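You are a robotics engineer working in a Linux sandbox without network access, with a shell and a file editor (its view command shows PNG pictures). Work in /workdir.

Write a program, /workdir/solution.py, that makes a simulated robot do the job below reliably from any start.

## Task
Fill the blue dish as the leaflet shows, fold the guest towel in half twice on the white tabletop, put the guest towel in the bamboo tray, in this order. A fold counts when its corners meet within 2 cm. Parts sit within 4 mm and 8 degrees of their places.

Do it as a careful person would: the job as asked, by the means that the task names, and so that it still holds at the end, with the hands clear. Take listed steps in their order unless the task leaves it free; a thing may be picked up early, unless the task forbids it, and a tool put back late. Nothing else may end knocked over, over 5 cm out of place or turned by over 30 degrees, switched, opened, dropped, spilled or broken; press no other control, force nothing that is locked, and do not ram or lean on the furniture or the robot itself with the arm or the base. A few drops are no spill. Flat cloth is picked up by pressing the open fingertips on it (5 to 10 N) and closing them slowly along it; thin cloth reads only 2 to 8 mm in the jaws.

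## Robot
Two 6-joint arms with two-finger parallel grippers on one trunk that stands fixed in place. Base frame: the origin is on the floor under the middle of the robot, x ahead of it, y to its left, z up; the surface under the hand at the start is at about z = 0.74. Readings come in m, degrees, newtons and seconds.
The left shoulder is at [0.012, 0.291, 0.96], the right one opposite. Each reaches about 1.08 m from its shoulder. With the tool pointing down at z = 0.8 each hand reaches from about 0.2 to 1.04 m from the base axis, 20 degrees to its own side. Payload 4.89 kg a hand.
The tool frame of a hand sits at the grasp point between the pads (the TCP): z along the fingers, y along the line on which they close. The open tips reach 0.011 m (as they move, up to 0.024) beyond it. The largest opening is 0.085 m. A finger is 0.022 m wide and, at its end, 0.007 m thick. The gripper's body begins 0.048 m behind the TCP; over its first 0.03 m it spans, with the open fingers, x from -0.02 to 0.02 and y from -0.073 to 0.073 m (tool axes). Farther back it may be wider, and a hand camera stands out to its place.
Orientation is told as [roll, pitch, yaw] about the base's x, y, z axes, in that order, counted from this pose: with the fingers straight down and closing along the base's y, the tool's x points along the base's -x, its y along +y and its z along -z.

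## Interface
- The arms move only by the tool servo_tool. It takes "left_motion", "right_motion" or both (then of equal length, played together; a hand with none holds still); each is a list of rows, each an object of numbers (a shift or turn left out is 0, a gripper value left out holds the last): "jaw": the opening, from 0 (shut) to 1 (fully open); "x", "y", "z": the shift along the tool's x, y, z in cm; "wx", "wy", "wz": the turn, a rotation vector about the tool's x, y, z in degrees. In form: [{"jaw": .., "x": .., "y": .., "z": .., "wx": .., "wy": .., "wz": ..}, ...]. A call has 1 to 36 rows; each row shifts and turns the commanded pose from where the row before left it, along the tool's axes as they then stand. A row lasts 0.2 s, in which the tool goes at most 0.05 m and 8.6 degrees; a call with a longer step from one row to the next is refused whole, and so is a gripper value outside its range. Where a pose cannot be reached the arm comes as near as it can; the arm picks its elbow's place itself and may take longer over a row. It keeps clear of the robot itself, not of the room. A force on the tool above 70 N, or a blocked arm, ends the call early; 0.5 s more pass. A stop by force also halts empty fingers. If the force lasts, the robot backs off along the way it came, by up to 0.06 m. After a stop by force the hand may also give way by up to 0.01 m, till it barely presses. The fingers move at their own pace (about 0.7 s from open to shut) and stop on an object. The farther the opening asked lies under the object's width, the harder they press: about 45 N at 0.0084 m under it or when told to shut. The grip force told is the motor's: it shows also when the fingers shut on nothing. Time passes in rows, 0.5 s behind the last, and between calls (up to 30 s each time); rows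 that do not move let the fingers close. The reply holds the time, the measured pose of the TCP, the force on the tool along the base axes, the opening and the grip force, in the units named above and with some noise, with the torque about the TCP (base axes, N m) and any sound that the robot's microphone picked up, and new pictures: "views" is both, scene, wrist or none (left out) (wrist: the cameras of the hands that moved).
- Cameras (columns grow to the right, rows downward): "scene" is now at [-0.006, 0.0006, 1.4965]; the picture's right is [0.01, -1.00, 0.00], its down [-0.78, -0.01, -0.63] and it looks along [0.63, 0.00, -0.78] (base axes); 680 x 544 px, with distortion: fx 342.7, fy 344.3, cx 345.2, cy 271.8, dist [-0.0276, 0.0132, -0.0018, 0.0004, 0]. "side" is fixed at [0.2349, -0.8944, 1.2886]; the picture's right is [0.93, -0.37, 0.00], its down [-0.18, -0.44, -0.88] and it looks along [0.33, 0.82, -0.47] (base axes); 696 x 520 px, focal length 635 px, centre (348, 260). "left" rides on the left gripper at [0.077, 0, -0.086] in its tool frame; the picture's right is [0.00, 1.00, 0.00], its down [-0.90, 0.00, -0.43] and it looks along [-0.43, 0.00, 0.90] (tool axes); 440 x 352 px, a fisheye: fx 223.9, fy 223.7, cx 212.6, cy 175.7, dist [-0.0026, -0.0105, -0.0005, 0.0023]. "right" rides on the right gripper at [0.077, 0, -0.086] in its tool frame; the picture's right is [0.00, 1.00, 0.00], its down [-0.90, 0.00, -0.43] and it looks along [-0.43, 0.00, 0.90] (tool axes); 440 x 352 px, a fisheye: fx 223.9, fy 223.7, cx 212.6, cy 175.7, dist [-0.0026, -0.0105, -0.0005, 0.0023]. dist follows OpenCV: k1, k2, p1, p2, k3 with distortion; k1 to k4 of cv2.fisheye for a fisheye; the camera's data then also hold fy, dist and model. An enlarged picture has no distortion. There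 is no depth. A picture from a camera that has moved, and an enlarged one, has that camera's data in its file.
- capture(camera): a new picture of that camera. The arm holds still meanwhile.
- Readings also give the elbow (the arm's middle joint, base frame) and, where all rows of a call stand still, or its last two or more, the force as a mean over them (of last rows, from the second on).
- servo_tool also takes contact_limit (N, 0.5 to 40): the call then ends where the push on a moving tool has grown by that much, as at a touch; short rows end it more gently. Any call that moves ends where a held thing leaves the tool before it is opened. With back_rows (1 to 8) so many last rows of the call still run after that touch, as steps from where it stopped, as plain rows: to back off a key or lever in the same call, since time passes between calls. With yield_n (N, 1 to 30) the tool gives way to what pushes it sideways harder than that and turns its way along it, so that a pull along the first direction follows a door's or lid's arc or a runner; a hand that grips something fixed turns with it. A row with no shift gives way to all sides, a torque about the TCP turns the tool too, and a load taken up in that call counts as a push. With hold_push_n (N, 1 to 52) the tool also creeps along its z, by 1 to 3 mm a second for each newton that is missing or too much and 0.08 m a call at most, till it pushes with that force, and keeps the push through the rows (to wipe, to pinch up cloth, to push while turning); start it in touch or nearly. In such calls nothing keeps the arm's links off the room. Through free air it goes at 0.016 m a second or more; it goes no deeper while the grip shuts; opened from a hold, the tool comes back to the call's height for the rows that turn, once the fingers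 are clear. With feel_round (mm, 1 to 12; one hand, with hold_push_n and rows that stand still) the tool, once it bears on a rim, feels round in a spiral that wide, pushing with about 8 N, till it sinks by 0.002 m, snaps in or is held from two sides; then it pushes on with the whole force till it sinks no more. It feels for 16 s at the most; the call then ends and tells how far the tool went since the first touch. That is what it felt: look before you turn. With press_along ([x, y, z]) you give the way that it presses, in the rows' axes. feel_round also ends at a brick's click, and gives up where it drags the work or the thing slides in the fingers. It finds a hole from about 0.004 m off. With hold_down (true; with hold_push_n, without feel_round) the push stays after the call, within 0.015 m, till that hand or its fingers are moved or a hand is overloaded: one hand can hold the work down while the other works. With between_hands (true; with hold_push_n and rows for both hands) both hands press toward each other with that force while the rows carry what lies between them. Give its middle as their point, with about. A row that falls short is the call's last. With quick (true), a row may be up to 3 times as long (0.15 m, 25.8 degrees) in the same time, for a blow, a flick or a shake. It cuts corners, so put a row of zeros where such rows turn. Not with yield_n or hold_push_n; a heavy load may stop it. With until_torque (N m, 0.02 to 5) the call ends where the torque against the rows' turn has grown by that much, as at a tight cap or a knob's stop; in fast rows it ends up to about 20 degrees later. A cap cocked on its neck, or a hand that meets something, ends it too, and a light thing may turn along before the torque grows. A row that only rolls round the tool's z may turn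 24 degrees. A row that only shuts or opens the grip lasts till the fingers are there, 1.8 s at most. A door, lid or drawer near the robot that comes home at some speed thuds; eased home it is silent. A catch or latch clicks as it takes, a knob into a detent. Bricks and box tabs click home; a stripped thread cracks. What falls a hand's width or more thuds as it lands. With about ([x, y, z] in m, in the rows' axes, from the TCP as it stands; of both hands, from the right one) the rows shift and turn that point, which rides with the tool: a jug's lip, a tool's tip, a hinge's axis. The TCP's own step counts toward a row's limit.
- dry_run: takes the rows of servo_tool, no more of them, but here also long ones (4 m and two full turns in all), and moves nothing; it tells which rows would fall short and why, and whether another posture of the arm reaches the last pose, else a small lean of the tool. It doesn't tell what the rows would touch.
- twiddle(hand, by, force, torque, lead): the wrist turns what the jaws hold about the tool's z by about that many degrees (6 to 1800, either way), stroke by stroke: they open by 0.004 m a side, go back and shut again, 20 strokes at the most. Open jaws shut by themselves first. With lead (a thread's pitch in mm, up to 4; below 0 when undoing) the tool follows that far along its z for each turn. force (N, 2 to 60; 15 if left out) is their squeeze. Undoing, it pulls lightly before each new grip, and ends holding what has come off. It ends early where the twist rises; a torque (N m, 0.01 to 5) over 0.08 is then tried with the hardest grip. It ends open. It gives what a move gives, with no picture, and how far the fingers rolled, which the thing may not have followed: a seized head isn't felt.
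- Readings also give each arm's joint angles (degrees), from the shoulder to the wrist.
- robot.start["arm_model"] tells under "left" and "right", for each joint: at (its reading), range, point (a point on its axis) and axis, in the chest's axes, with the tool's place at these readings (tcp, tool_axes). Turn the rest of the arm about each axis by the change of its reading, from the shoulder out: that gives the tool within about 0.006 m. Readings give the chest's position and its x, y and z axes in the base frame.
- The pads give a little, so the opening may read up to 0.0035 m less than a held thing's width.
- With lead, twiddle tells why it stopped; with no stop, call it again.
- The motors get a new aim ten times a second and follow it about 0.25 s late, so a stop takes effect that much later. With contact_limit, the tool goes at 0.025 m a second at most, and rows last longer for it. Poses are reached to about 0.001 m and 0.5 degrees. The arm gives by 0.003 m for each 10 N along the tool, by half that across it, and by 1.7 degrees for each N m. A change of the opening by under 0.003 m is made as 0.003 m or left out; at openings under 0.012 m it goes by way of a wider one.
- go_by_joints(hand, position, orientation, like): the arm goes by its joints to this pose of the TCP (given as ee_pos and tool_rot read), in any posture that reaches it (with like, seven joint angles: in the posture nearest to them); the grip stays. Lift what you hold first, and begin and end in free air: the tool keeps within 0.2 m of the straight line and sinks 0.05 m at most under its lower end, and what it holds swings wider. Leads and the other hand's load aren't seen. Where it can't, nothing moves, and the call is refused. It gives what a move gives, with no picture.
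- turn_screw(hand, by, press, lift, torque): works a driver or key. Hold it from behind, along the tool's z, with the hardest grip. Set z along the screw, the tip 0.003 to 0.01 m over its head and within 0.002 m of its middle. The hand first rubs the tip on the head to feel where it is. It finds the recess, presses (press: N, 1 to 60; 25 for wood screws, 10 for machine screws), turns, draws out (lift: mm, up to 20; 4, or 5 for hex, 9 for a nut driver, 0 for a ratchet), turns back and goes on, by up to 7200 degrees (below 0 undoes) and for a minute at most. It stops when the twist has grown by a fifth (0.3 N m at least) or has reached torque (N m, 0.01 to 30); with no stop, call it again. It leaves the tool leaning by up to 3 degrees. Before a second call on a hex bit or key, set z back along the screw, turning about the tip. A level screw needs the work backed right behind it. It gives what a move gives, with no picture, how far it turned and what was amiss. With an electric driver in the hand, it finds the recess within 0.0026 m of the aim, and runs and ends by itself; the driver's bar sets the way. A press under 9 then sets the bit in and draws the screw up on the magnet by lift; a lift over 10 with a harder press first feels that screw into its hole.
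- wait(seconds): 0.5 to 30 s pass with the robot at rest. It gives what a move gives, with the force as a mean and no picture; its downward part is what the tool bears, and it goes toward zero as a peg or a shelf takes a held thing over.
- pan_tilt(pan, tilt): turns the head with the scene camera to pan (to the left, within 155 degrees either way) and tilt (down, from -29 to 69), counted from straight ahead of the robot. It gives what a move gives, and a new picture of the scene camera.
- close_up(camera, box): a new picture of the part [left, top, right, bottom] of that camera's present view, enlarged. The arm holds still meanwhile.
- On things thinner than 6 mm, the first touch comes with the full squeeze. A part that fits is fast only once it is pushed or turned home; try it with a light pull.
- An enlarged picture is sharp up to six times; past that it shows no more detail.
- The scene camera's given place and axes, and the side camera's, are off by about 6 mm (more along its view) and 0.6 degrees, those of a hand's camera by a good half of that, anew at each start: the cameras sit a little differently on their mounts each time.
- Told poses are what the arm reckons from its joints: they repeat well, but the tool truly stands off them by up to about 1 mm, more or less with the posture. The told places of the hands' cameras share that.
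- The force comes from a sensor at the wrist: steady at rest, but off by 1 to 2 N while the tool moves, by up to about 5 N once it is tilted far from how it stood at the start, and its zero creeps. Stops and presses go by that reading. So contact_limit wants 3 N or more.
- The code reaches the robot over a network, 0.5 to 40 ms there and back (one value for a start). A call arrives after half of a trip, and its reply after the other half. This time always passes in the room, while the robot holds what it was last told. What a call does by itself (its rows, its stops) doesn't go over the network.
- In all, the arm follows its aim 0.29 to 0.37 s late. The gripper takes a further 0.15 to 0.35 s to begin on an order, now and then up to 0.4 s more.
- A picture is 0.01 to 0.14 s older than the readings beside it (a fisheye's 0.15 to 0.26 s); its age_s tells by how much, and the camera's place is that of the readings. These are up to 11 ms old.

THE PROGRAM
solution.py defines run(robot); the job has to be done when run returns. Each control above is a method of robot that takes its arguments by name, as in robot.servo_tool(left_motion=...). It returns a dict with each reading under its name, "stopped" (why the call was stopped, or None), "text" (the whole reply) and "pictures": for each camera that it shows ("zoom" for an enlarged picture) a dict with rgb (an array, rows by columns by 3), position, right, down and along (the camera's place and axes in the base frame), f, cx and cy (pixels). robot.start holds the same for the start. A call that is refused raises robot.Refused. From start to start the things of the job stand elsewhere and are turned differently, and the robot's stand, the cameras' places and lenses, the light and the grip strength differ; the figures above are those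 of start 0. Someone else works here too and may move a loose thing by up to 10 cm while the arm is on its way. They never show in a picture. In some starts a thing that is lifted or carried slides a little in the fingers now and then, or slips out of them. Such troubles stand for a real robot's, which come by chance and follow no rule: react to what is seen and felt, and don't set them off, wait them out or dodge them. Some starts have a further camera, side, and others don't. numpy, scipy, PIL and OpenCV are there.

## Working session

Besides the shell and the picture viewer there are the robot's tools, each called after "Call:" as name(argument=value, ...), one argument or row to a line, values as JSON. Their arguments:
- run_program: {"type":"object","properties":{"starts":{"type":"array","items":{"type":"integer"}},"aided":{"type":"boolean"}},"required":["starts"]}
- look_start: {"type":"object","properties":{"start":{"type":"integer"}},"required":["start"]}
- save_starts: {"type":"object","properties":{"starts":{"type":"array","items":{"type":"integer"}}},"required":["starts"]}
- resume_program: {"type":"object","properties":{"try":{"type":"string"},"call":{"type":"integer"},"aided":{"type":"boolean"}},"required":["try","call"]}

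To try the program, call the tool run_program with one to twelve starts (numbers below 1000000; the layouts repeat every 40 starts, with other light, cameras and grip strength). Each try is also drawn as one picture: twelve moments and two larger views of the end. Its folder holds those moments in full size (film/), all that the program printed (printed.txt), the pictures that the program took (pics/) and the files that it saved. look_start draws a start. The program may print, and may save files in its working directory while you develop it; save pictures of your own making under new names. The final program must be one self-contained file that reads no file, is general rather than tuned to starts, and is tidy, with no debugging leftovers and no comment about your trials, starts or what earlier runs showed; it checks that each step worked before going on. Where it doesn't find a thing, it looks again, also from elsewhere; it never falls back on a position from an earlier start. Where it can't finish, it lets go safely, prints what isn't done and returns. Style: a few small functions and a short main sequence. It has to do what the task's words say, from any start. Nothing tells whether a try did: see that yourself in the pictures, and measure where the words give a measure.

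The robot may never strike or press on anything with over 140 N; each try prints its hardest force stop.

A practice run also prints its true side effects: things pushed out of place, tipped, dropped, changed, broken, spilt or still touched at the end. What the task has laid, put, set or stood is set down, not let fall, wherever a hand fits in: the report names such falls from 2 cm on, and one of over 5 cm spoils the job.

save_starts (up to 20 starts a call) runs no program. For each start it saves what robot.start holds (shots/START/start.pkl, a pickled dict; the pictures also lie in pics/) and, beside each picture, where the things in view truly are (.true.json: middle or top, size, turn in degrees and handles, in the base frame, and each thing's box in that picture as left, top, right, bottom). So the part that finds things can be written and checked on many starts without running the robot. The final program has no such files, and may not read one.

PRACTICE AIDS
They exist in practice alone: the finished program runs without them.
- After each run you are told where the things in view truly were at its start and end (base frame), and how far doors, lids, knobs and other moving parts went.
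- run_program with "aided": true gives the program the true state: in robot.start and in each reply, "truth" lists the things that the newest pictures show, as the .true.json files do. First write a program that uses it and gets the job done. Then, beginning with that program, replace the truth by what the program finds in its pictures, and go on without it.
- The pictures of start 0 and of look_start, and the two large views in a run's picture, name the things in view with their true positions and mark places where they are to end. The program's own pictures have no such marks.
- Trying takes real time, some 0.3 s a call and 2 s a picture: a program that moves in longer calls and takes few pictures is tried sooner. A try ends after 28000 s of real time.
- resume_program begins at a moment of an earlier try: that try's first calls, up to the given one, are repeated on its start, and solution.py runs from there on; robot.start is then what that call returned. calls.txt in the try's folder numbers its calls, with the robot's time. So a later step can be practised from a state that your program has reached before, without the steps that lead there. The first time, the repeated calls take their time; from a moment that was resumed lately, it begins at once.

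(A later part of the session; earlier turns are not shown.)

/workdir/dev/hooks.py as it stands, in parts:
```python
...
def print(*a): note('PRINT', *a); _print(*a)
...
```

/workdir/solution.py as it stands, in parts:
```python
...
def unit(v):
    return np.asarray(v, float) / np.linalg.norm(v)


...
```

View /workdir/tmp/a.png

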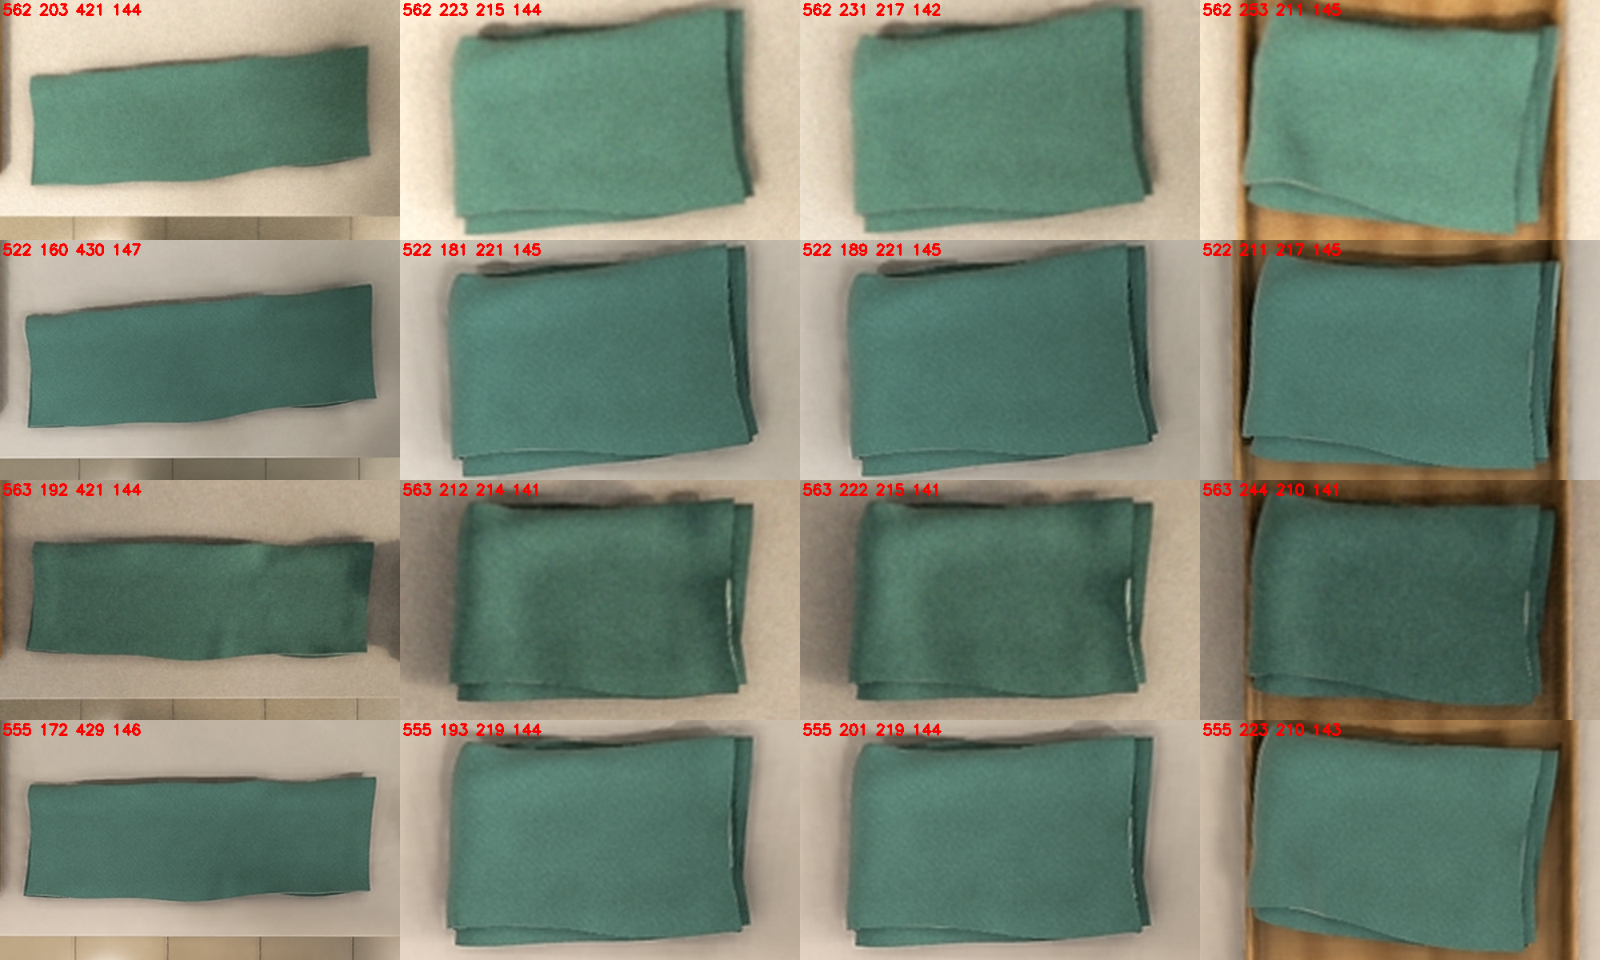

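```bash
cd /workdir; for r in $(ls -d runs/0[23]*/log.txt 2>/dev/null | cut -d/ -f2 | cut -d_ -f1 | sort -u | tail -8); do echo -n "$r:$(ls -d runs/${r}_*|wc -l) "; done; echo; cat dev/m_towel.py; for f in runs/02[89]_*/log.txt runs/030_*/log.txt; do grep -H TOWEL $f | grep -E "fold2|tray" | awk '!s[$4]++' | sed -E 's/runs\/([0-9]+)_start([0-9]+)\/log.txt:#[0-9]+ t[0-9]+ TOWEL/\1 \2/; s/C1 \[[^]]*\]//; s/top.*//' ; done 2>/dev/null | tail -48
```

```text
023:12 024:12 025:12 026:1 027:1 028:1 029:1 030:1 
def main(robot):
    rig = Rig(robot)
    try:
        tray = survey(rig, TRAY)
        rough = tray
        tray = calibrate(rig, 'left', TRAY, tray, tray)
        calibrate(rig, 'right', DISH, survey(rig, DISH, tray), tray)
        rig.park(['right'])
        towel = view_towel(rig, (tray.x, tray.y - 0.385), LAYER); towel_truth(rig, 'start')
        note('corner errs', [((towel.corners[k] - c)[:2] * 1000).round(1) for k, c in zip([(1, -1), (-1, -1), (-1, 1), (1, 1)], TRUTH['guest towel']['own_corners'])])
        if square_up(rig, towel, tray):
            rig.grip(HANDS, OPEN); rig.park(['right'])
            towel = view_towel(rig, (tray.x, tray.y - 0.385), LAYER); towel_truth(rig, 'squared', 2)
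        first_fold(rig, towel)
        rig.park(['right'])
        towel = view_towel(rig, middle_of(towel) - towel.ahead * 0.06, LAYER); towel_truth(rig, 'fold1', 2)
        second_fold(rig, towel)
        towel = view_towel(rig, middle_of(towel) + towel.left * 0.05, 2 * LAYER); towel_truth(rig, 'fold2', 2)
        lay_in_tray(rig, towel, tray)
        towel = view_towel(rig, tray, 2 * LAYER); towel_truth(rig, 'tray', 2)
    except Failed as e:
        print('FAILED', e); note('FAILED', e); towel_truth(rig, 'failed', 2)
```

```bash
cd /workdir; cat > tmp/stages.py <<'E'
import glob,re,sys,numpy as np
np.set_printoptions(precision=1,suppress=True,linewidth=200)
rows=[]
for f in sorted(sum([glob.glob(f'runs/{r}_*/log.txt') for r in sys.argv[1:]],[])):
    st={}
    for l in open(f):
        m=re.search(r'TOWEL (\w+) C1 \[[^]]*\] \[([^]]*)\] \[([^]]*)\] \[([^]]*)\]',l)
        if m: st[m.group(1)]=np.array([[float(x) for x in m.group(k).split()][:2] for k in (2,3,4)]).ravel()
    if 'fold2' in st and 'tray' in st: rows.append((f[5:-8],st['fold2'],st['tray']))
A=np.array([r[1] for r in rows]);B=np.array([r[2] for r in rows])
print(len(rows),'cols: c2(u,v) c3(u,v) c0(u,v)')
for n,X in(('fold2',A),('tray',B),('diff',B-A)): print(n,'mean',X.mean(0),'sd',X.std(0),'min',X.min(0),'max',X.max(0))
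E
python3 tmp/stages.py 024 025; grep TOWEL runs/025_start0/log.txt | cut -c1-200
```

```text
12 cols: c2(u,v) c3(u,v) c0(u,v)
fold2 mean [ 0.7 -2.  -5.4  2.3  4.  -2.2] sd [1.8 1.1 1.5 2.5 1.9 3. ] min [-2. -5. -8. -3.  1. -8.] max [ 4. -1. -3.  7.  8.  3.]
tray mean [ 0.4 -2.2 -4.5  0.2  3.2 -5.2] sd [1.3 0.9 3.  2.6 3.4 2.7] min [ -2.  -4. -11.  -4.  -1.  -9.] max [ 2. -1.  1.  4. 11.  0.]
diff mean [-0.2 -0.2  0.9 -2.1 -0.8 -3. ] sd [1.1 0.6 2.7 1.3 4.2 1.6] min [-3. -1. -3. -4. -7. -6.] max [ 1.  1.  8.  0.  9. -1.]grep: runs/025_start0/log.txt: No such file or directory
```

```bash
cd /workdir; python3 - <<'E'
import glob,re
for f in sorted(glob.glob('runs/025_*/log.txt')):
    t=open(f).read()
    w=re.findall(r'pinch end R \[[^]]*\] w (\S+) (\S+)',t)
    f1=re.findall(r'TOWEL fold1.*3-0 (\[[^]]*\]) 2-1 (\[[^]]*\])',t)
    g=lambda tag: re.findall(r'TOWEL %s C1 \[[^]]*\] \[[^]]*\] (\[[^]]*\]) (\[[^]]*\])'%tag,t)[-1:]
    print(f[14:-8],[a for a,b in w],*[' '.join(x) for x in f1[-1:]],'|',*[' '.join(x) for x in g('fold2')],'|',*[' '.join(x) for x in g('tray')])
E
diff <(sed -n '/^def draw_into_tray/,/^def is_in/p' runs/025_*/solution.py | head -16) <(sed -n '/^def draw_into_tray/,/^def is_in/p' src/f_towel.py)
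```

```text
126 [] | |
130 [] | |
131 [] | |
132 [] | |
133 [] | |
134 [] | |
135 [] | |
136 [] | |
137 [] | |
138 [] | |
139 [] | |
93 [] | |
3c3
<     pinch_left_edge(rig, towel, 0.5, 4, 0.05, 25)
---
>     pinch_left_edge(rig, towel, tray, 0.5, 4, 0.05, 25)
16d15
< def draw_into_tray(rig, towel, tray):
```

```bash
cd /workdir; cat > tmp/st2.py <<'E'
import glob,re,sys
for f in sorted(glob.glob(f'runs/{sys.argv[1]}_*/log.txt')):
    t=open(f).read()
    w=re.findall(r'pinch end R \[[^]]*\] w (\S+) (\S+)',t)
    f1=re.findall(r'TOWEL fold1.*3-0 (\[[^]]*\]) 2-1 (\[[^]]*\])',t)
    g=lambda tag: re.findall(r'TOWEL %s C1 \[[^]]*\] \[[^]]*\] (\[[^]]*\]) (\[[^]]*\])'%tag,t)[-1:]
    s=' '.join(map(str,[f[14:-8],[float(a) for a,b in w],*[' '.join(x) for x in f1[-1:]],'|',*[' '.join(x) for x in g('fold2')],'|',*[' '.join(x) for x in g('tray')]]))
    print(re.sub(r'\. |\.\]',lambda m:m.group(0)[1:],re.sub(' +',' ',s)))
E
python3 tmp/st2.py 024; f=$(ls runs/024_*/solution.py | head -1); diff <(sed -n '/^def draw_into_tray/,/^def is_in/p' $f) <(sed -n '/^def draw_into_tray/,/^def is_in/p' src/f_towel.py); grep -n "0.066\|0.065\|sideways =" $f
```

```text
120 [5.2, 7.5, 10.0] [-7 2 10] [ 2 -0 12] | [-4 3 10] [ 5 -2 20] | [-3 0 11] [ 5 -7 20]
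121 [4.3, 7.1, 10.4] [-8 0 10] [ 0 0 11] | [-6 1 11] [ 2 -3 20] | [-2 -3 11] [ 7 -8 19]
122 [4.5, 8.4, 12.0] [-8 2 10] [ 2 0 12] | [-7 4 9] [ 2 -4 21] | [ 1 4 11] [11 -7 19]
123 [6.0, 10.0, 10.0] [-5 3 9] [ 2 -3 13] | [-6 -3 13] [ 8 -8 19] | [-5 -4 12] [ 4 -9 20]
124 [3.9, 9.9, 9.6] [-6 3 10] [ 2 -1 12] | [-8 1 13] [ 6 -3 21] | [-11 -1 12] [-1 -6 21]
125 [4.1, 7.1, 10.0] [-7 -1 10] [ 1 -3 12] | [-5 3 10] [ 3 -1 20] | [-5 0 10] [ 2 -4 20]
127 [5.2, 7.6, 10.4] [-7 2 10] [ 4 -2 11] | [-3 7 10] [ 4 2 21] | [-1 3 11] [ 6 -4 21]
128 [4.4, 7.6, 10.4] [-9 0 10] [-2 -1 11] | [-5 0 11] [ 4 -4 20] | [-6 -3 11] [-0 -7 19]
129 [4.3, 7.2, 11.5] [-8 0 10] [-2 0 11] | [-3 6 11] [ 3 3 21] | [-4 4 11] [ 2 0 21]
86 [5.3, 8.4, 10.1] [-8 1 9] [ 1 1 13] | [-6 2 11] [ 5 -2 22] | [-5 1 11] [ 2 -3 20]
92 [4.1, 8.2, 9.9] [-8 3 9] [ 3 0 13] | [-5 2 10] [ 5 -5 20] | [-5 -0 11] [ 2 -6 20]
95 [3.9, 8.2, 10.5] [-8 0 9] [-2 -2 8] | [-7 2 10] [ 1 1 23] | [-8 2 9] [-1 -1 21]
3c3
<     pinch_left_edge(rig, towel, 0.5, 4, 0.05, 25)
---
>     pinch_left_edge(rig, towel, tray, 0.5, 4, 0.05, 25)
760:        sideways = (far - near) @ towel.left * (0.5 + 0.3 * side) - 0.024 * side
761:        ends[hand] = at(near + towel.ahead * (0.066 - 0.006 * side) + towel.left * sideways, 0.022)
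792:    end = at(near + unit(far - near) * across + towel.left * 0.065, 0.03)
```

```bash
cd /workdir; for r in $(ls runs | cut -d_ -f1 | sort -u | head -24); do f=$(ls runs/${r}_*/solution.py 2>/dev/null| head -1); n=$(ls -d runs/${r}_*|wc -l); [ -n "$f" ] && echo "$r n=$n $(sed -n '/^def \(lay_in\|draw_into\)_tray/,/^def [a-z_]*(/p' $f | grep -E 'pinch|VARIANT' | grep -v '"""' | tr -s ' ' | tr '\n' ';' | cut -c1-190) $(python3 tmp/stages.py $r 2>/dev/null | grep -E '^diff' | sed -E 's/ +/ /g; s/min.*//')"; done
```

```text
002 n=1  
003 n=1  
004 n=3  
005 n=5  
006 n=6  
007 n=8  
008 n=6  
009 n=6  
010 n=6  
011 n=6  pinch_left_edge(rig, towel, 0.5, 4, 0.05, 18); towel_truth(rig, 'pinched', 2); diff mean [-15.2 3.2 -13. -1.2 -3.3 -18.8] sd [9.6 3.9 9.6 4.3 7.9 2.3] 
012 n=1  pinch_left_edge(rig, towel, 0.5, 4, 0.05, 18); towel_truth(rig, 'pinched', 2); 
013 n=6  pinch_left_edge(rig, towel, 0.5, 4, 0.05, 18); towel_truth(rig, 'pinched', 2); diff mean [ 4. 0. 14.5 -1. 16.8 -3.7] sd [4.2 1.3 2.4 2.3 6.3 3.3] 
014 n=9  pl, dl, end = [(18, 0, 0.072), (40, 0, 0.072), (18, -20, 0.066)][VARIANT % 3]; pinch_left_edge(rig, towel, 0.5, 4, 0.05, pl); towel_truth(rig, 'pinched', 2); diff mean [-0.1 -0.6 4.4 -2.4 2.5 -3.8] sd [0.9 0.7 4.2 1.8 6.1 2.4] 
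015 n=12  pinch_left_edge(rig, towel, 0.5, 4, 0.05, pl); towel_truth(rig, 'pinched', 2); diff mean [-0.2 -0.7 -0.9 -0.9 -4.6 -3.2] sd [1.2 0.7 2.5 2.3 3.5 1.6] 
016 n=12  pinch_left_edge(rig, towel, 0.5, 4, 0.05, 25); diff mean [ 0. -0.3 0.7 -2.2 0.2 -4. ] sd [1.5 0.9 2.6 0.4 4.6 1. ] 
017 n=12  pinch_left_edge(rig, towel, 0.5, 4, 0.05, 25); diff mean [ 0.6 -0.4 1.7 -2.8 1.3 -3.8] sd [1.2 0.7 3.6 1.2 5.2 1.1] 
018 n=12  pinch_left_edge(rig, towel, 0.5, 4, 0.05, 25); diff mean [ 0.1 -0.3 0. -2.4 -2. -3. ] sd [1.1 0.7 2.2 1.2 4.5 1.4] 
019 n=1  pinch_left_edge(rig, towel, 0.5, 4, 0.05, 25); 
020 n=12  pinch_left_edge(rig, towel, 0.5, 4, 0.05, 25); 
021 n=10  pinch_left_edge(rig, towel, 0.5, 4, 0.05, 25); 
022 n=4  pinch_left_edge(rig, towel, 0.5, 4, 0.05, 25); 
023 n=12  pinch_left_edge(rig, towel, 0.5, 4, 0.05, 25); 
024 n=12  pinch_left_edge(rig, towel, 0.5, 4, 0.05, 25); diff mean [-0.2 -0.2 0.9 -2.1 -0.8 -3. ] sd [1.1 0.6 2.7 1.3 4.2 1.6] 
025 n=12  pinch_left_edge(rig, towel, 0.5, 4, 0.05, 25); 
```

```bash
cd /workdir; python3 - <<'E'
s=open('src/f_towel.py').read()
s=s.replace('(0.5 + 0.3 * side)','(0.6 + 0.4 * side)').replace('(0.066 - 0.006 * side)','(0.065 - 0.007 * side)')
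s=s.replace('unit(far - near) * across + towel.left * 0.065','unit(far - near) * (across + 0.003) + towel.left * 0.062')
open('src/f_towel.py','w').write(s)
E
cat src/*.py > solution.py; diff solution.py good/solution_050.py; cp solution.py good/solution_053.py
```

```text
810,811c810,811
<         sideways = (far - near) @ towel.left * (0.6 + 0.4 * side) - 0.024 * side
<         ends[hand] = at(near + towel.ahead * (0.065 - 0.007 * side) + towel.left * sideways, 0.022)
---
>         sideways = (far - near) @ towel.left * (0.5 + 0.3 * side) - 0.024 * side
>         ends[hand] = at(near + towel.ahead * (0.066 - 0.006 * side) + towel.left * sideways, 0.022)
842c842
<     end = at(near + unit(far - near) * (across + 0.003) + towel.left * 0.062, 0.03)
---
>     end = at(near + unit(far - near) * across + towel.left * 0.065, 0.03)
```

Call:
run_program(
  starts=[562,565,566,567,568,569,570,571,572,573,574,575],
)

```text
start 562: the program ran to its end; ended at 367 s after 191 calls; force stops 0; side effects: none; picture: runs/053_start562/film.png
truly, at the start (base frame, m): guest dish middle [0.537, -0.417, 0.748], turned 70.0 degrees; slatted drainer middle [0.785, -0.249, 0.748], turned 144.0 degrees; guest soap middle [0.5, -0.276, 0.751], turned -163.0 degrees; guest nailbrush middle [0.673, -0.313, 0.754], turned -122.0 degrees; guest towel middle [0.599, 0.076, 0.743], its own corners [[0.439, 0.281, 0.743], [0.477, -0.138, 0.743], [0.753, -0.124, 0.743], [0.715, 0.295, 0.743]], 100% lying open; white tabletop top [0.77, 0.05, 0.74], turned -90.0 degrees; bamboo tray top [0.63, 0.435, 0.745], turned -90.0 degrees; bamboo tray middle [0.63, 0.435, 0.751], turned -90.0 degrees; leaflet middle [0.975, -0.161, 0.873], turned -96.0 degrees
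truly, at the end (base frame, m): guest dish middle [0.537, -0.417, 0.748], turned 70.0 degrees; slatted drainer middle [0.528, -0.439, 0.753], turned -110.0 degrees; guest soap middle [0.529, -0.44, 0.773], turned -110.0 degrees; guest nailbrush middle [0.553, -0.372, 0.759], turned -110.0 degrees; guest towel middle [0.621, 0.433, 0.758], its own corners [[0.549, 0.344, 0.768], [0.554, 0.333, 0.748], [0.551, 0.335, 0.754], [0.556, 0.333, 0.759]], 26% lying open; white tabletop top [0.77, 0.05, 0.74], turned -90.0 degrees; bamboo tray top [0.63, 0.435, 0.745], turned -90.0 degrees
Trying again: the drainer is not in the fingers

start 565: the program ran to its end; ended at 385 s after 198 calls; force stops 0; side effects: none; picture: runs/053_start565/film.png
truly, at the start (base frame, m): guest dish middle [0.687, -0.36, 0.748], turned 52.0 degrees; slatted drainer middle [0.771, -0.196, 0.748], turned -167.0 degrees; guest soap middle [0.945, -0.158, 0.751], turned 134.0 degrees; guest nailbrush middle [0.806, -0.352, 0.754], turned 5.0 degrees; guest towel middle [0.782, 0.11, 0.743], its own corners [[0.627, 0.319, 0.743], [0.655, -0.101, 0.743], [0.931, -0.094, 0.743], [0.903, 0.326, 0.743]], 100% lying open; white tabletop top [0.92, 0.1, 0.74], turned -90.0 degrees; bamboo tray top [0.78, 0.485, 0.745], turned -90.0 degrees
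truly, at the end (base frame, m): guest dish middle [0.687, -0.36, 0.748], turned 52.0 degrees; slatted drainer middle [0.673, -0.378, 0.753], turned -127.0 degrees; guest soap middle [0.671, -0.379, 0.773], turned -128.0 degrees; guest nailbrush middle [0.717, -0.322, 0.759], turned 53.0 degrees; guest towel middle [0.772, 0.488, 0.757], its own corners [[0.701, 0.391, 0.768], [0.705, 0.395, 0.748], [0.703, 0.394, 0.753], [0.703, 0.385, 0.759]], 27% lying open; white tabletop top [0.92, 0.1, 0.74], turned -90.0 degrees; bamboo tray top [0.78, 0.485, 0.745], turned -90.0 degrees

start 566: the program ran to its end; ended at 406 s after 194 calls; force stops 0; side effects: none; picture: runs/053_start566/film.png
truly, at the start (base frame, m): guest dish middle [0.623, -0.224, 0.748], turned -90.0 degrees; slatted drainer middle [0.815, -0.47, 0.748], turned 75.0 degrees; guest soap middle [0.911, -0.383, 0.751], turned 136.0 degrees; guest nailbrush middle [0.795, -0.274, 0.754], turned 117.0 degrees; guest towel middle [0.831, 0.063, 0.743], its own corners [[0.661, 0.261, 0.743], [0.717, -0.157, 0.743], [0.992, -0.131, 0.743], [0.936, 0.286, 0.743]], 100% lying open; white tabletop top [0.92, 0.05, 0.74], turned -90.0 degrees; bamboo tray top [0.78, 0.435, 0.745], turned -90.0 degrees
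truly, at the end (base frame, m): guest dish middle [0.623, -0.224, 0.748], turned -90.0 degrees; slatted drainer middle [0.624, -0.2, 0.753], turned 90.0 degrees; guest soap middle [0.624, -0.198, 0.773], turned -91.0 degrees; guest nailbrush middle [0.623, -0.273, 0.759], turned -91.0 degrees; guest towel middle [0.774, 0.438, 0.757], its own corners [[0.705, 0.34, 0.768], [0.709, 0.344, 0.748], [0.703, 0.344, 0.754], [0.709, 0.334, 0.757]], 26% lying open; white tabletop top [0.92, 0.05, 0.74], turned -90.0 degrees; bamboo tray top [0.78, 0.435, 0.745], turned -90.0 degrees

start 567: the program ran to its end; ended at 354 s after 190 calls; force stops 0; side effects: none; picture: runs/053_start567/film.png
truly, at the start (base frame, m): guest dish middle [0.464, -0.47, 0.748], turned 60.0 degrees; slatted drainer middle [0.708, -0.415, 0.748], turned -84.0 degrees; guest soap middle [0.608, -0.32, 0.751], turned 71.0 degrees; guest nailbrush middle [0.586, -0.438, 0.754], turned 52.0 degrees; guest towel middle [0.606, -0.043, 0.743], its own corners [[0.422, 0.141, 0.743], [0.509, -0.27, 0.743], [0.781, -0.224, 0.743], [0.694, 0.188, 0.743]], 100% lying open; white tabletop top [0.72, -0.05, 0.74], turned -90.0 degrees; bamboo tray top [0.58, 0.335, 0.745], turned -90.0 degrees; bamboo tray middle [0.58, 0.335, 0.751], turned -90.0 degrees
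truly, at the end (base frame, m): guest dish middle [0.464, -0.47, 0.748], turned 60.0 degrees; slatted drainer middle [0.453, -0.489, 0.753], turned 60.0 degrees; guest soap middle [0.452, -0.491, 0.773], turned 59.0 degrees; guest nailbrush middle [0.489, -0.428, 0.759], turned 59.0 degrees; guest towel middle [0.572, 0.343, 0.758], its own corners [[0.493, 0.259, 0.769], [0.5, 0.253, 0.748], [0.496, 0.251, 0.753], [0.498, 0.248, 0.759]], 26% lying open; white tabletop top [0.72, -0.05, 0.74], turned -90.0 degrees; bamboo tray top [0.58, 0.335, 0.745], turned -90.0 degrees

start 568: the program ran to its end; ended at 371 s after 192 calls; force stops 0; side effects: none; picture: runs/053_start568/film.png
truly, at the start (base frame, m): guest dish middle [0.605, -0.273, 0.748], turned 179.0 degrees; slatted drainer middle [0.706, -0.457, 0.748], turned 132.0 degrees; guest soap middle [0.745, -0.205, 0.751], turned -100.0 degrees; guest nailbrush middle [0.842, -0.24, 0.754], turned -65.0 degrees; guest towel middle [0.745, 0.05, 0.743], its own corners [[0.571, 0.244, 0.743], [0.636, -0.172, 0.743], [0.91, -0.14, 0.743], [0.845, 0.276, 0.743]], 100% lying open; white tabletop top [0.82, 0.05, 0.74], turned -90.0 degrees; bamboo tray top [0.68, 0.435, 0.745], turned -90.0 degrees; bamboo tray middle [0.68, 0.435, 0.751], turned -90.0 degrees
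truly, at the end (base frame, m): guest dish middle [0.605, -0.273, 0.748], turned 179.0 degrees; slatted drainer middle [0.628, -0.273, 0.753], turned 179.0 degrees; guest soap middle [0.63, -0.273, 0.773], turned 179.0 degrees; guest nailbrush middle [0.557, -0.272, 0.759], turned -2.0 degrees; guest towel middle [0.674, 0.439, 0.757], its own corners [[0.612, 0.339, 0.769], [0.602, 0.347, 0.748], [0.602, 0.344, 0.754], [0.615, 0.335, 0.758]], 26% lying open; white tabletop top [0.82, 0.05, 0.74], turned -90.0 degrees; bamboo tray top [0.68, 0.435, 0.745], turned -90.0 degrees

start 569: the program ran to its end; ended at 405 s after 200 calls; force stops 0; side effects: none; picture: runs/053_start569/film.png
truly, at the start (base frame, m): guest dish middle [0.767, -0.255, 0.748], turned 26.0 degrees; slatted drainer middle [0.802, -0.456, 0.748], turned -32.0 degrees; guest soap middle [0.909, -0.379, 0.751], turned 59.0 degrees; guest nailbrush middle [0.567, -0.32, 0.754], turned -26.0 degrees; guest towel middle [0.771, 0.079, 0.743], its own corners [[0.597, 0.273, 0.743], [0.662, -0.143, 0.743], [0.937, -0.111, 0.743], [0.871, 0.305, 0.743]], 100% lying open; white tabletop top [0.87, 0.05, 0.74], turned -90.0 degrees; bamboo tray top [0.73, 0.435, 0.745], turned -90.0 degrees
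truly, at the end (base frame, m): guest dish middle [0.767, -0.255, 0.748], turned 26.0 degrees; slatted drainer middle [0.747, -0.267, 0.753], turned 26.0 degrees; guest soap middle [0.746, -0.266, 0.773], turned 25.0 degrees; guest nailbrush middle [0.811, -0.236, 0.759], turned 26.0 degrees; guest towel middle [0.723, 0.44, 0.758], its own corners [[0.657, 0.347, 0.769], [0.652, 0.346, 0.748], [0.652, 0.342, 0.754], [0.657, 0.341, 0.759]], 26% lying open; white tabletop top [0.87, 0.05, 0.74], turned -90.0 degrees; bamboo tray top [0.73, 0.435, 0.745], turned -90.0 degrees

start 570: the program ran to its end; ended at 392 s after 203 calls; force stops 0; side effects: none; picture: runs/053_start570/film.png
truly, at the start (base frame, m): guest dish middle [0.682, -0.456, 0.748], turned -101.0 degrees; slatted drainer middle [0.582, -0.324, 0.748], turned -174.0 degrees; guest soap middle [0.859, -0.349, 0.751], turned 15.0 degrees; guest nailbrush middle [0.847, -0.443, 0.754], turned -87.0 degrees; guest towel middle [0.716, -0.043, 0.743], its own corners [[0.549, 0.156, 0.743], [0.601, -0.261, 0.743], [0.876, -0.238, 0.743], [0.824, 0.18, 0.743]], 100% lying open; white tabletop top [0.87, -0.05, 0.74], turned -90.0 degrees; bamboo tray top [0.73, 0.335, 0.745], turned -90.0 degrees; bamboo tray middle [0.73, 0.335, 0.751], turned -90.0 degrees
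truly, at the end (base frame, m): guest dish middle [0.683, -0.456, 0.748], turned -101.0 degrees; slatted drainer middle [0.688, -0.431, 0.753], turned -103.0 degrees; guest soap middle [0.689, -0.431, 0.773], turned 78.0 degrees; guest nailbrush middle [0.673, -0.503, 0.759], turned 77.0 degrees; guest towel middle [0.722, 0.341, 0.758], its own corners [[0.65, 0.251, 0.77], [0.653, 0.246, 0.748], [0.648, 0.245, 0.754], [0.653, 0.242, 0.759]], 26% lying open; white tabletop top [0.87, -0.05, 0.74], turned -90.0 degrees; bamboo tray top [0.73, 0.335, 0.745], turned -90.0 degrees

start 571: the program ran to its end; ended at 419 s after 217 calls; force stops 0; side effects: none; picture: runs/053_start571/film.png
truly, at the start (base frame, m): guest dish middle [0.591, -0.276, 0.748], turned -2.0 degrees; slatted drainer middle [0.843, -0.292, 0.748], turned 118.0 degrees; guest soap middle [0.734, -0.311, 0.751], turned -68.0 degrees; guest nailbrush middle [0.669, -0.395, 0.754], turned 77.0 degrees; guest towel middle [0.673, 0.022, 0.743], its own corners [[0.499, 0.216, 0.743], [0.564, -0.2, 0.743], [0.839, -0.168, 0.743], [0.773, 0.248, 0.743]], 100% lying open; white tabletop top [0.82, 0.0, 0.74], turned -90.0 degrees; bamboo tray top [0.68, 0.385, 0.745], turned -90.0 degrees; leaflet middle [1.038, -0.359, 0.873], turned -95.0 degrees; bamboo tray middle [0.68, 0.385, 0.751], turned -90.0 degrees
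truly, at the end (base frame, m): guest dish middle [0.591, -0.276, 0.748], turned -2.0 degrees; slatted drainer middle [0.567, -0.275, 0.753], turned 178.0 degrees; guest soap middle [0.568, -0.275, 0.773], turned -2.0 degrees; guest nailbrush middle [0.639, -0.279, 0.759], turned -2.0 degrees; guest towel middle [0.673, 0.389, 0.757], its own corners [[0.609, 0.288, 0.769], [0.607, 0.294, 0.748], [0.606, 0.29, 0.754], [0.611, 0.285, 0.758]], 26% lying open; white tabletop top [0.82, 0.0, 0.74], turned -90.0 degrees; bamboo tray top [0.68, 0.385, 0.745], turned -90.0 degrees
Trying again: stopped in row 6 (right hand): the held thing left the tool; the commanded pose is now the measured one
Trying again: the drainer is not in the fingers

start 572: the program ran to its end; ended at 378 s after 200 calls; force stops 0; side effects: none; picture: runs/053_start572/film.png
truly, at the start (base frame, m): guest dish middle [0.701, -0.345, 0.748], turned -17.0 degrees; slatted drainer middle [0.502, -0.425, 0.748], turned 14.0 degrees; guest soap middle [0.663, -0.508, 0.751], turned -158.0 degrees; guest nailbrush middle [0.517, -0.338, 0.754], turned -36.0 degrees; guest towel middle [0.616, -0.02, 0.743], its own corners [[0.443, 0.175, 0.743], [0.506, -0.242, 0.743], [0.781, -0.21, 0.743], [0.717, 0.206, 0.743]], 100% lying open; white tabletop top [0.77, 0.0, 0.74], turned -90.0 degrees; bamboo tray top [0.63, 0.385, 0.745], turned -90.0 degrees; bamboo tray middle [0.63, 0.385, 0.751], turned -90.0 degrees
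truly, at the end (base frame, m): guest dish middle [0.701, -0.345, 0.748], turned -17.0 degrees; slatted drainer middle [0.679, -0.338, 0.753], turned -17.0 degrees; guest soap middle [0.678, -0.339, 0.773], turned 163.0 degrees; guest nailbrush middle [0.747, -0.36, 0.759], turned -17.0 degrees; guest towel middle [0.621, 0.389, 0.757], its own corners [[0.553, 0.29, 0.769], [0.554, 0.296, 0.748], [0.551, 0.294, 0.754], [0.556, 0.286, 0.757]], 26% lying open; white tabletop top [0.77, 0.0, 0.74], turned -90.0 degrees; bamboo tray top [0.63, 0.385, 0.745], turned -90.0 degrees

start 573: the program ran to its end; ended at 397 s after 211 calls; force stops 0; side effects: none; picture: runs/053_start573/film.png
truly, at the start (base frame, m): guest dish middle [0.637, -0.3, 0.748], turned -95.0 degrees; slatted drainer middle [0.735, -0.171, 0.748], turned 65.0 degrees; guest soap middle [0.88, -0.297, 0.751], turned -53.0 degrees; guest nailbrush middle [0.743, -0.269, 0.754], turned 45.0 degrees; guest towel middle [0.739, 0.126, 0.743], its own corners [[0.567, 0.322, 0.743], [0.628, -0.095, 0.743], [0.903, -0.065, 0.743], [0.841, 0.351, 0.743]], 100% lying open; white tabletop top [0.87, 0.1, 0.74], turned -90.0 degrees; bamboo tray top [0.73, 0.485, 0.745], turned -90.0 degrees; bamboo tray middle [0.73, 0.485, 0.751], turned -90.0 degrees
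truly, at the end (base frame, m): guest dish middle [0.637, -0.3, 0.748], turned -95.0 degrees; slatted drainer middle [0.638, -0.278, 0.753], turned 85.0 degrees; guest soap middle [0.638, -0.276, 0.773], turned 85.0 degrees; guest nailbrush middle [0.633, -0.349, 0.759], turned 85.0 degrees; guest towel middle [0.726, 0.492, 0.758], its own corners [[0.66, 0.398, 0.768], [0.661, 0.393, 0.748], [0.659, 0.392, 0.754], [0.663, 0.39, 0.759]], 26% lying open; white tabletop top [0.87, 0.1, 0.74], turned -90.0 degrees; bamboo tray top [0.73, 0.485, 0.745], turned -90.0 degrees
Trying again: stopped in row 6 (right hand): the held thing left the tool; the commanded pose is now the measured one

start 574: the program ran to its end; ended at 469 s after 244 calls; force stops 0; side effects: none; picture: runs/053_start574/film.png
truly, at the start (base frame, m): guest dish middle [0.56, -0.2, 0.748], turned 136.0 degrees; slatted drainer middle [0.761, -0.373, 0.748], turned 45.0 degrees; guest soap middle [0.71, -0.241, 0.751], turned -133.0 degrees; guest nailbrush middle [0.827, -0.266, 0.754], turned 76.0 degrees; guest towel middle [0.72, 0.102, 0.743], its own corners [[0.56, 0.307, 0.743], [0.597, -0.112, 0.743], [0.873, -0.099, 0.743], [0.836, 0.32, 0.743]], 100% lying open; white tabletop top [0.82, 0.1, 0.74], turned -90.0 degrees; bamboo tray top [0.68, 0.485, 0.745], turned -90.0 degrees; bamboo tray middle [0.68, 0.485, 0.751], turned -90.0 degrees
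truly, at the end (base frame, m): guest dish middle [0.56, -0.2, 0.748], turned 136.0 degrees; slatted drainer middle [0.578, -0.215, 0.753], turned -44.0 degrees; guest soap middle [0.577, -0.217, 0.773], turned 136.0 degrees; guest nailbrush middle [0.525, -0.166, 0.759], turned -44.0 degrees; guest towel middle [0.675, 0.486, 0.757], its own corners [[0.608, 0.387, 0.768], [0.61, 0.391, 0.748], [0.609, 0.389, 0.753], [0.611, 0.383, 0.758]], 27% lying open; white tabletop top [0.82, 0.1, 0.74], turned -90.0 degrees; bamboo tray top [0.68, 0.485, 0.745], turned -90.0 degrees
Trying again: the soap is not in the fingers
Trying again: stopped in row 9 (right hand): the held thing left the tool; the commanded pose is now the measured one
Trying again: stopped in row 4 (right hand): the held thing left the tool; the commanded pose is now the measured one

start 575: the program ran to its end; ended at 432 s after 228 calls; force stops 0; side effects: none; picture: runs/053_start575/film.png
truly, at the start (base frame, m): guest dish middle [0.646, -0.45, 0.748], turned -179.0 degrees; slatted drainer middle [0.766, -0.224, 0.748], turned -4.0 degrees; guest soap middle [0.881, -0.267, 0.751], turned 133.0 degrees; guest nailbrush middle [0.731, -0.356, 0.754], turned 159.0 degrees; guest towel middle [0.771, 0.071, 0.743], its own corners [[0.588, 0.257, 0.743], [0.672, -0.156, 0.743], [0.945, -0.111, 0.743], [0.861, 0.301, 0.743]], 100% lying open; white tabletop top [0.87, 0.05, 0.74], turned -90.0 degrees; bamboo tray top [0.73, 0.435, 0.745], turned -90.0 degrees; bamboo tray middle [0.73, 0.435, 0.751], turned -90.0 degrees
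truly, at the end (base frame, m): guest dish middle [0.646, -0.45, 0.748], turned -179.0 degrees; slatted drainer middle [0.669, -0.45, 0.753], turned 1.0 degrees; guest soap middle [0.67, -0.451, 0.773], turned -179.0 degrees; guest nailbrush middle [0.596, -0.451, 0.759], turned -179.0 degrees; guest towel middle [0.726, 0.442, 0.758], its own corners [[0.662, 0.346, 0.769], [0.66, 0.345, 0.748], [0.66, 0.343, 0.754], [0.665, 0.34, 0.759]], 26% lying open; white tabletop top [0.87, 0.05, 0.74], turned -90.0 degrees; bamboo tray top [0.73, 0.435, 0.745], turned -90.0 degrees
Trying again: the drainer is not in the fingers
```

```bash
cd /workdir; sed -i 's/unit(far - near) \* (across + 0.003) + towel.left \* 0.062/unit(far - near) * across + towel.left * 0.0635/' src/f_towel.py; cat src/*.py > solution.py; diff solution.py good/solution_050.py; cp solution.py good/solution_054.py
```

```text
810,811c810,811
<         sideways = (far - near) @ towel.left * (0.6 + 0.4 * side) - 0.024 * side
<         ends[hand] = at(near + towel.ahead * (0.065 - 0.007 * side) + towel.left * sideways, 0.022)
---
>         sideways = (far - near) @ towel.left * (0.5 + 0.3 * side) - 0.024 * side
>         ends[hand] = at(near + towel.ahead * (0.066 - 0.006 * side) + towel.left * sideways, 0.022)
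842c842
<     end = at(near + unit(far - near) * across + towel.left * 0.0635, 0.03)
---
>     end = at(near + unit(far - near) * across + towel.left * 0.065, 0.03)
```

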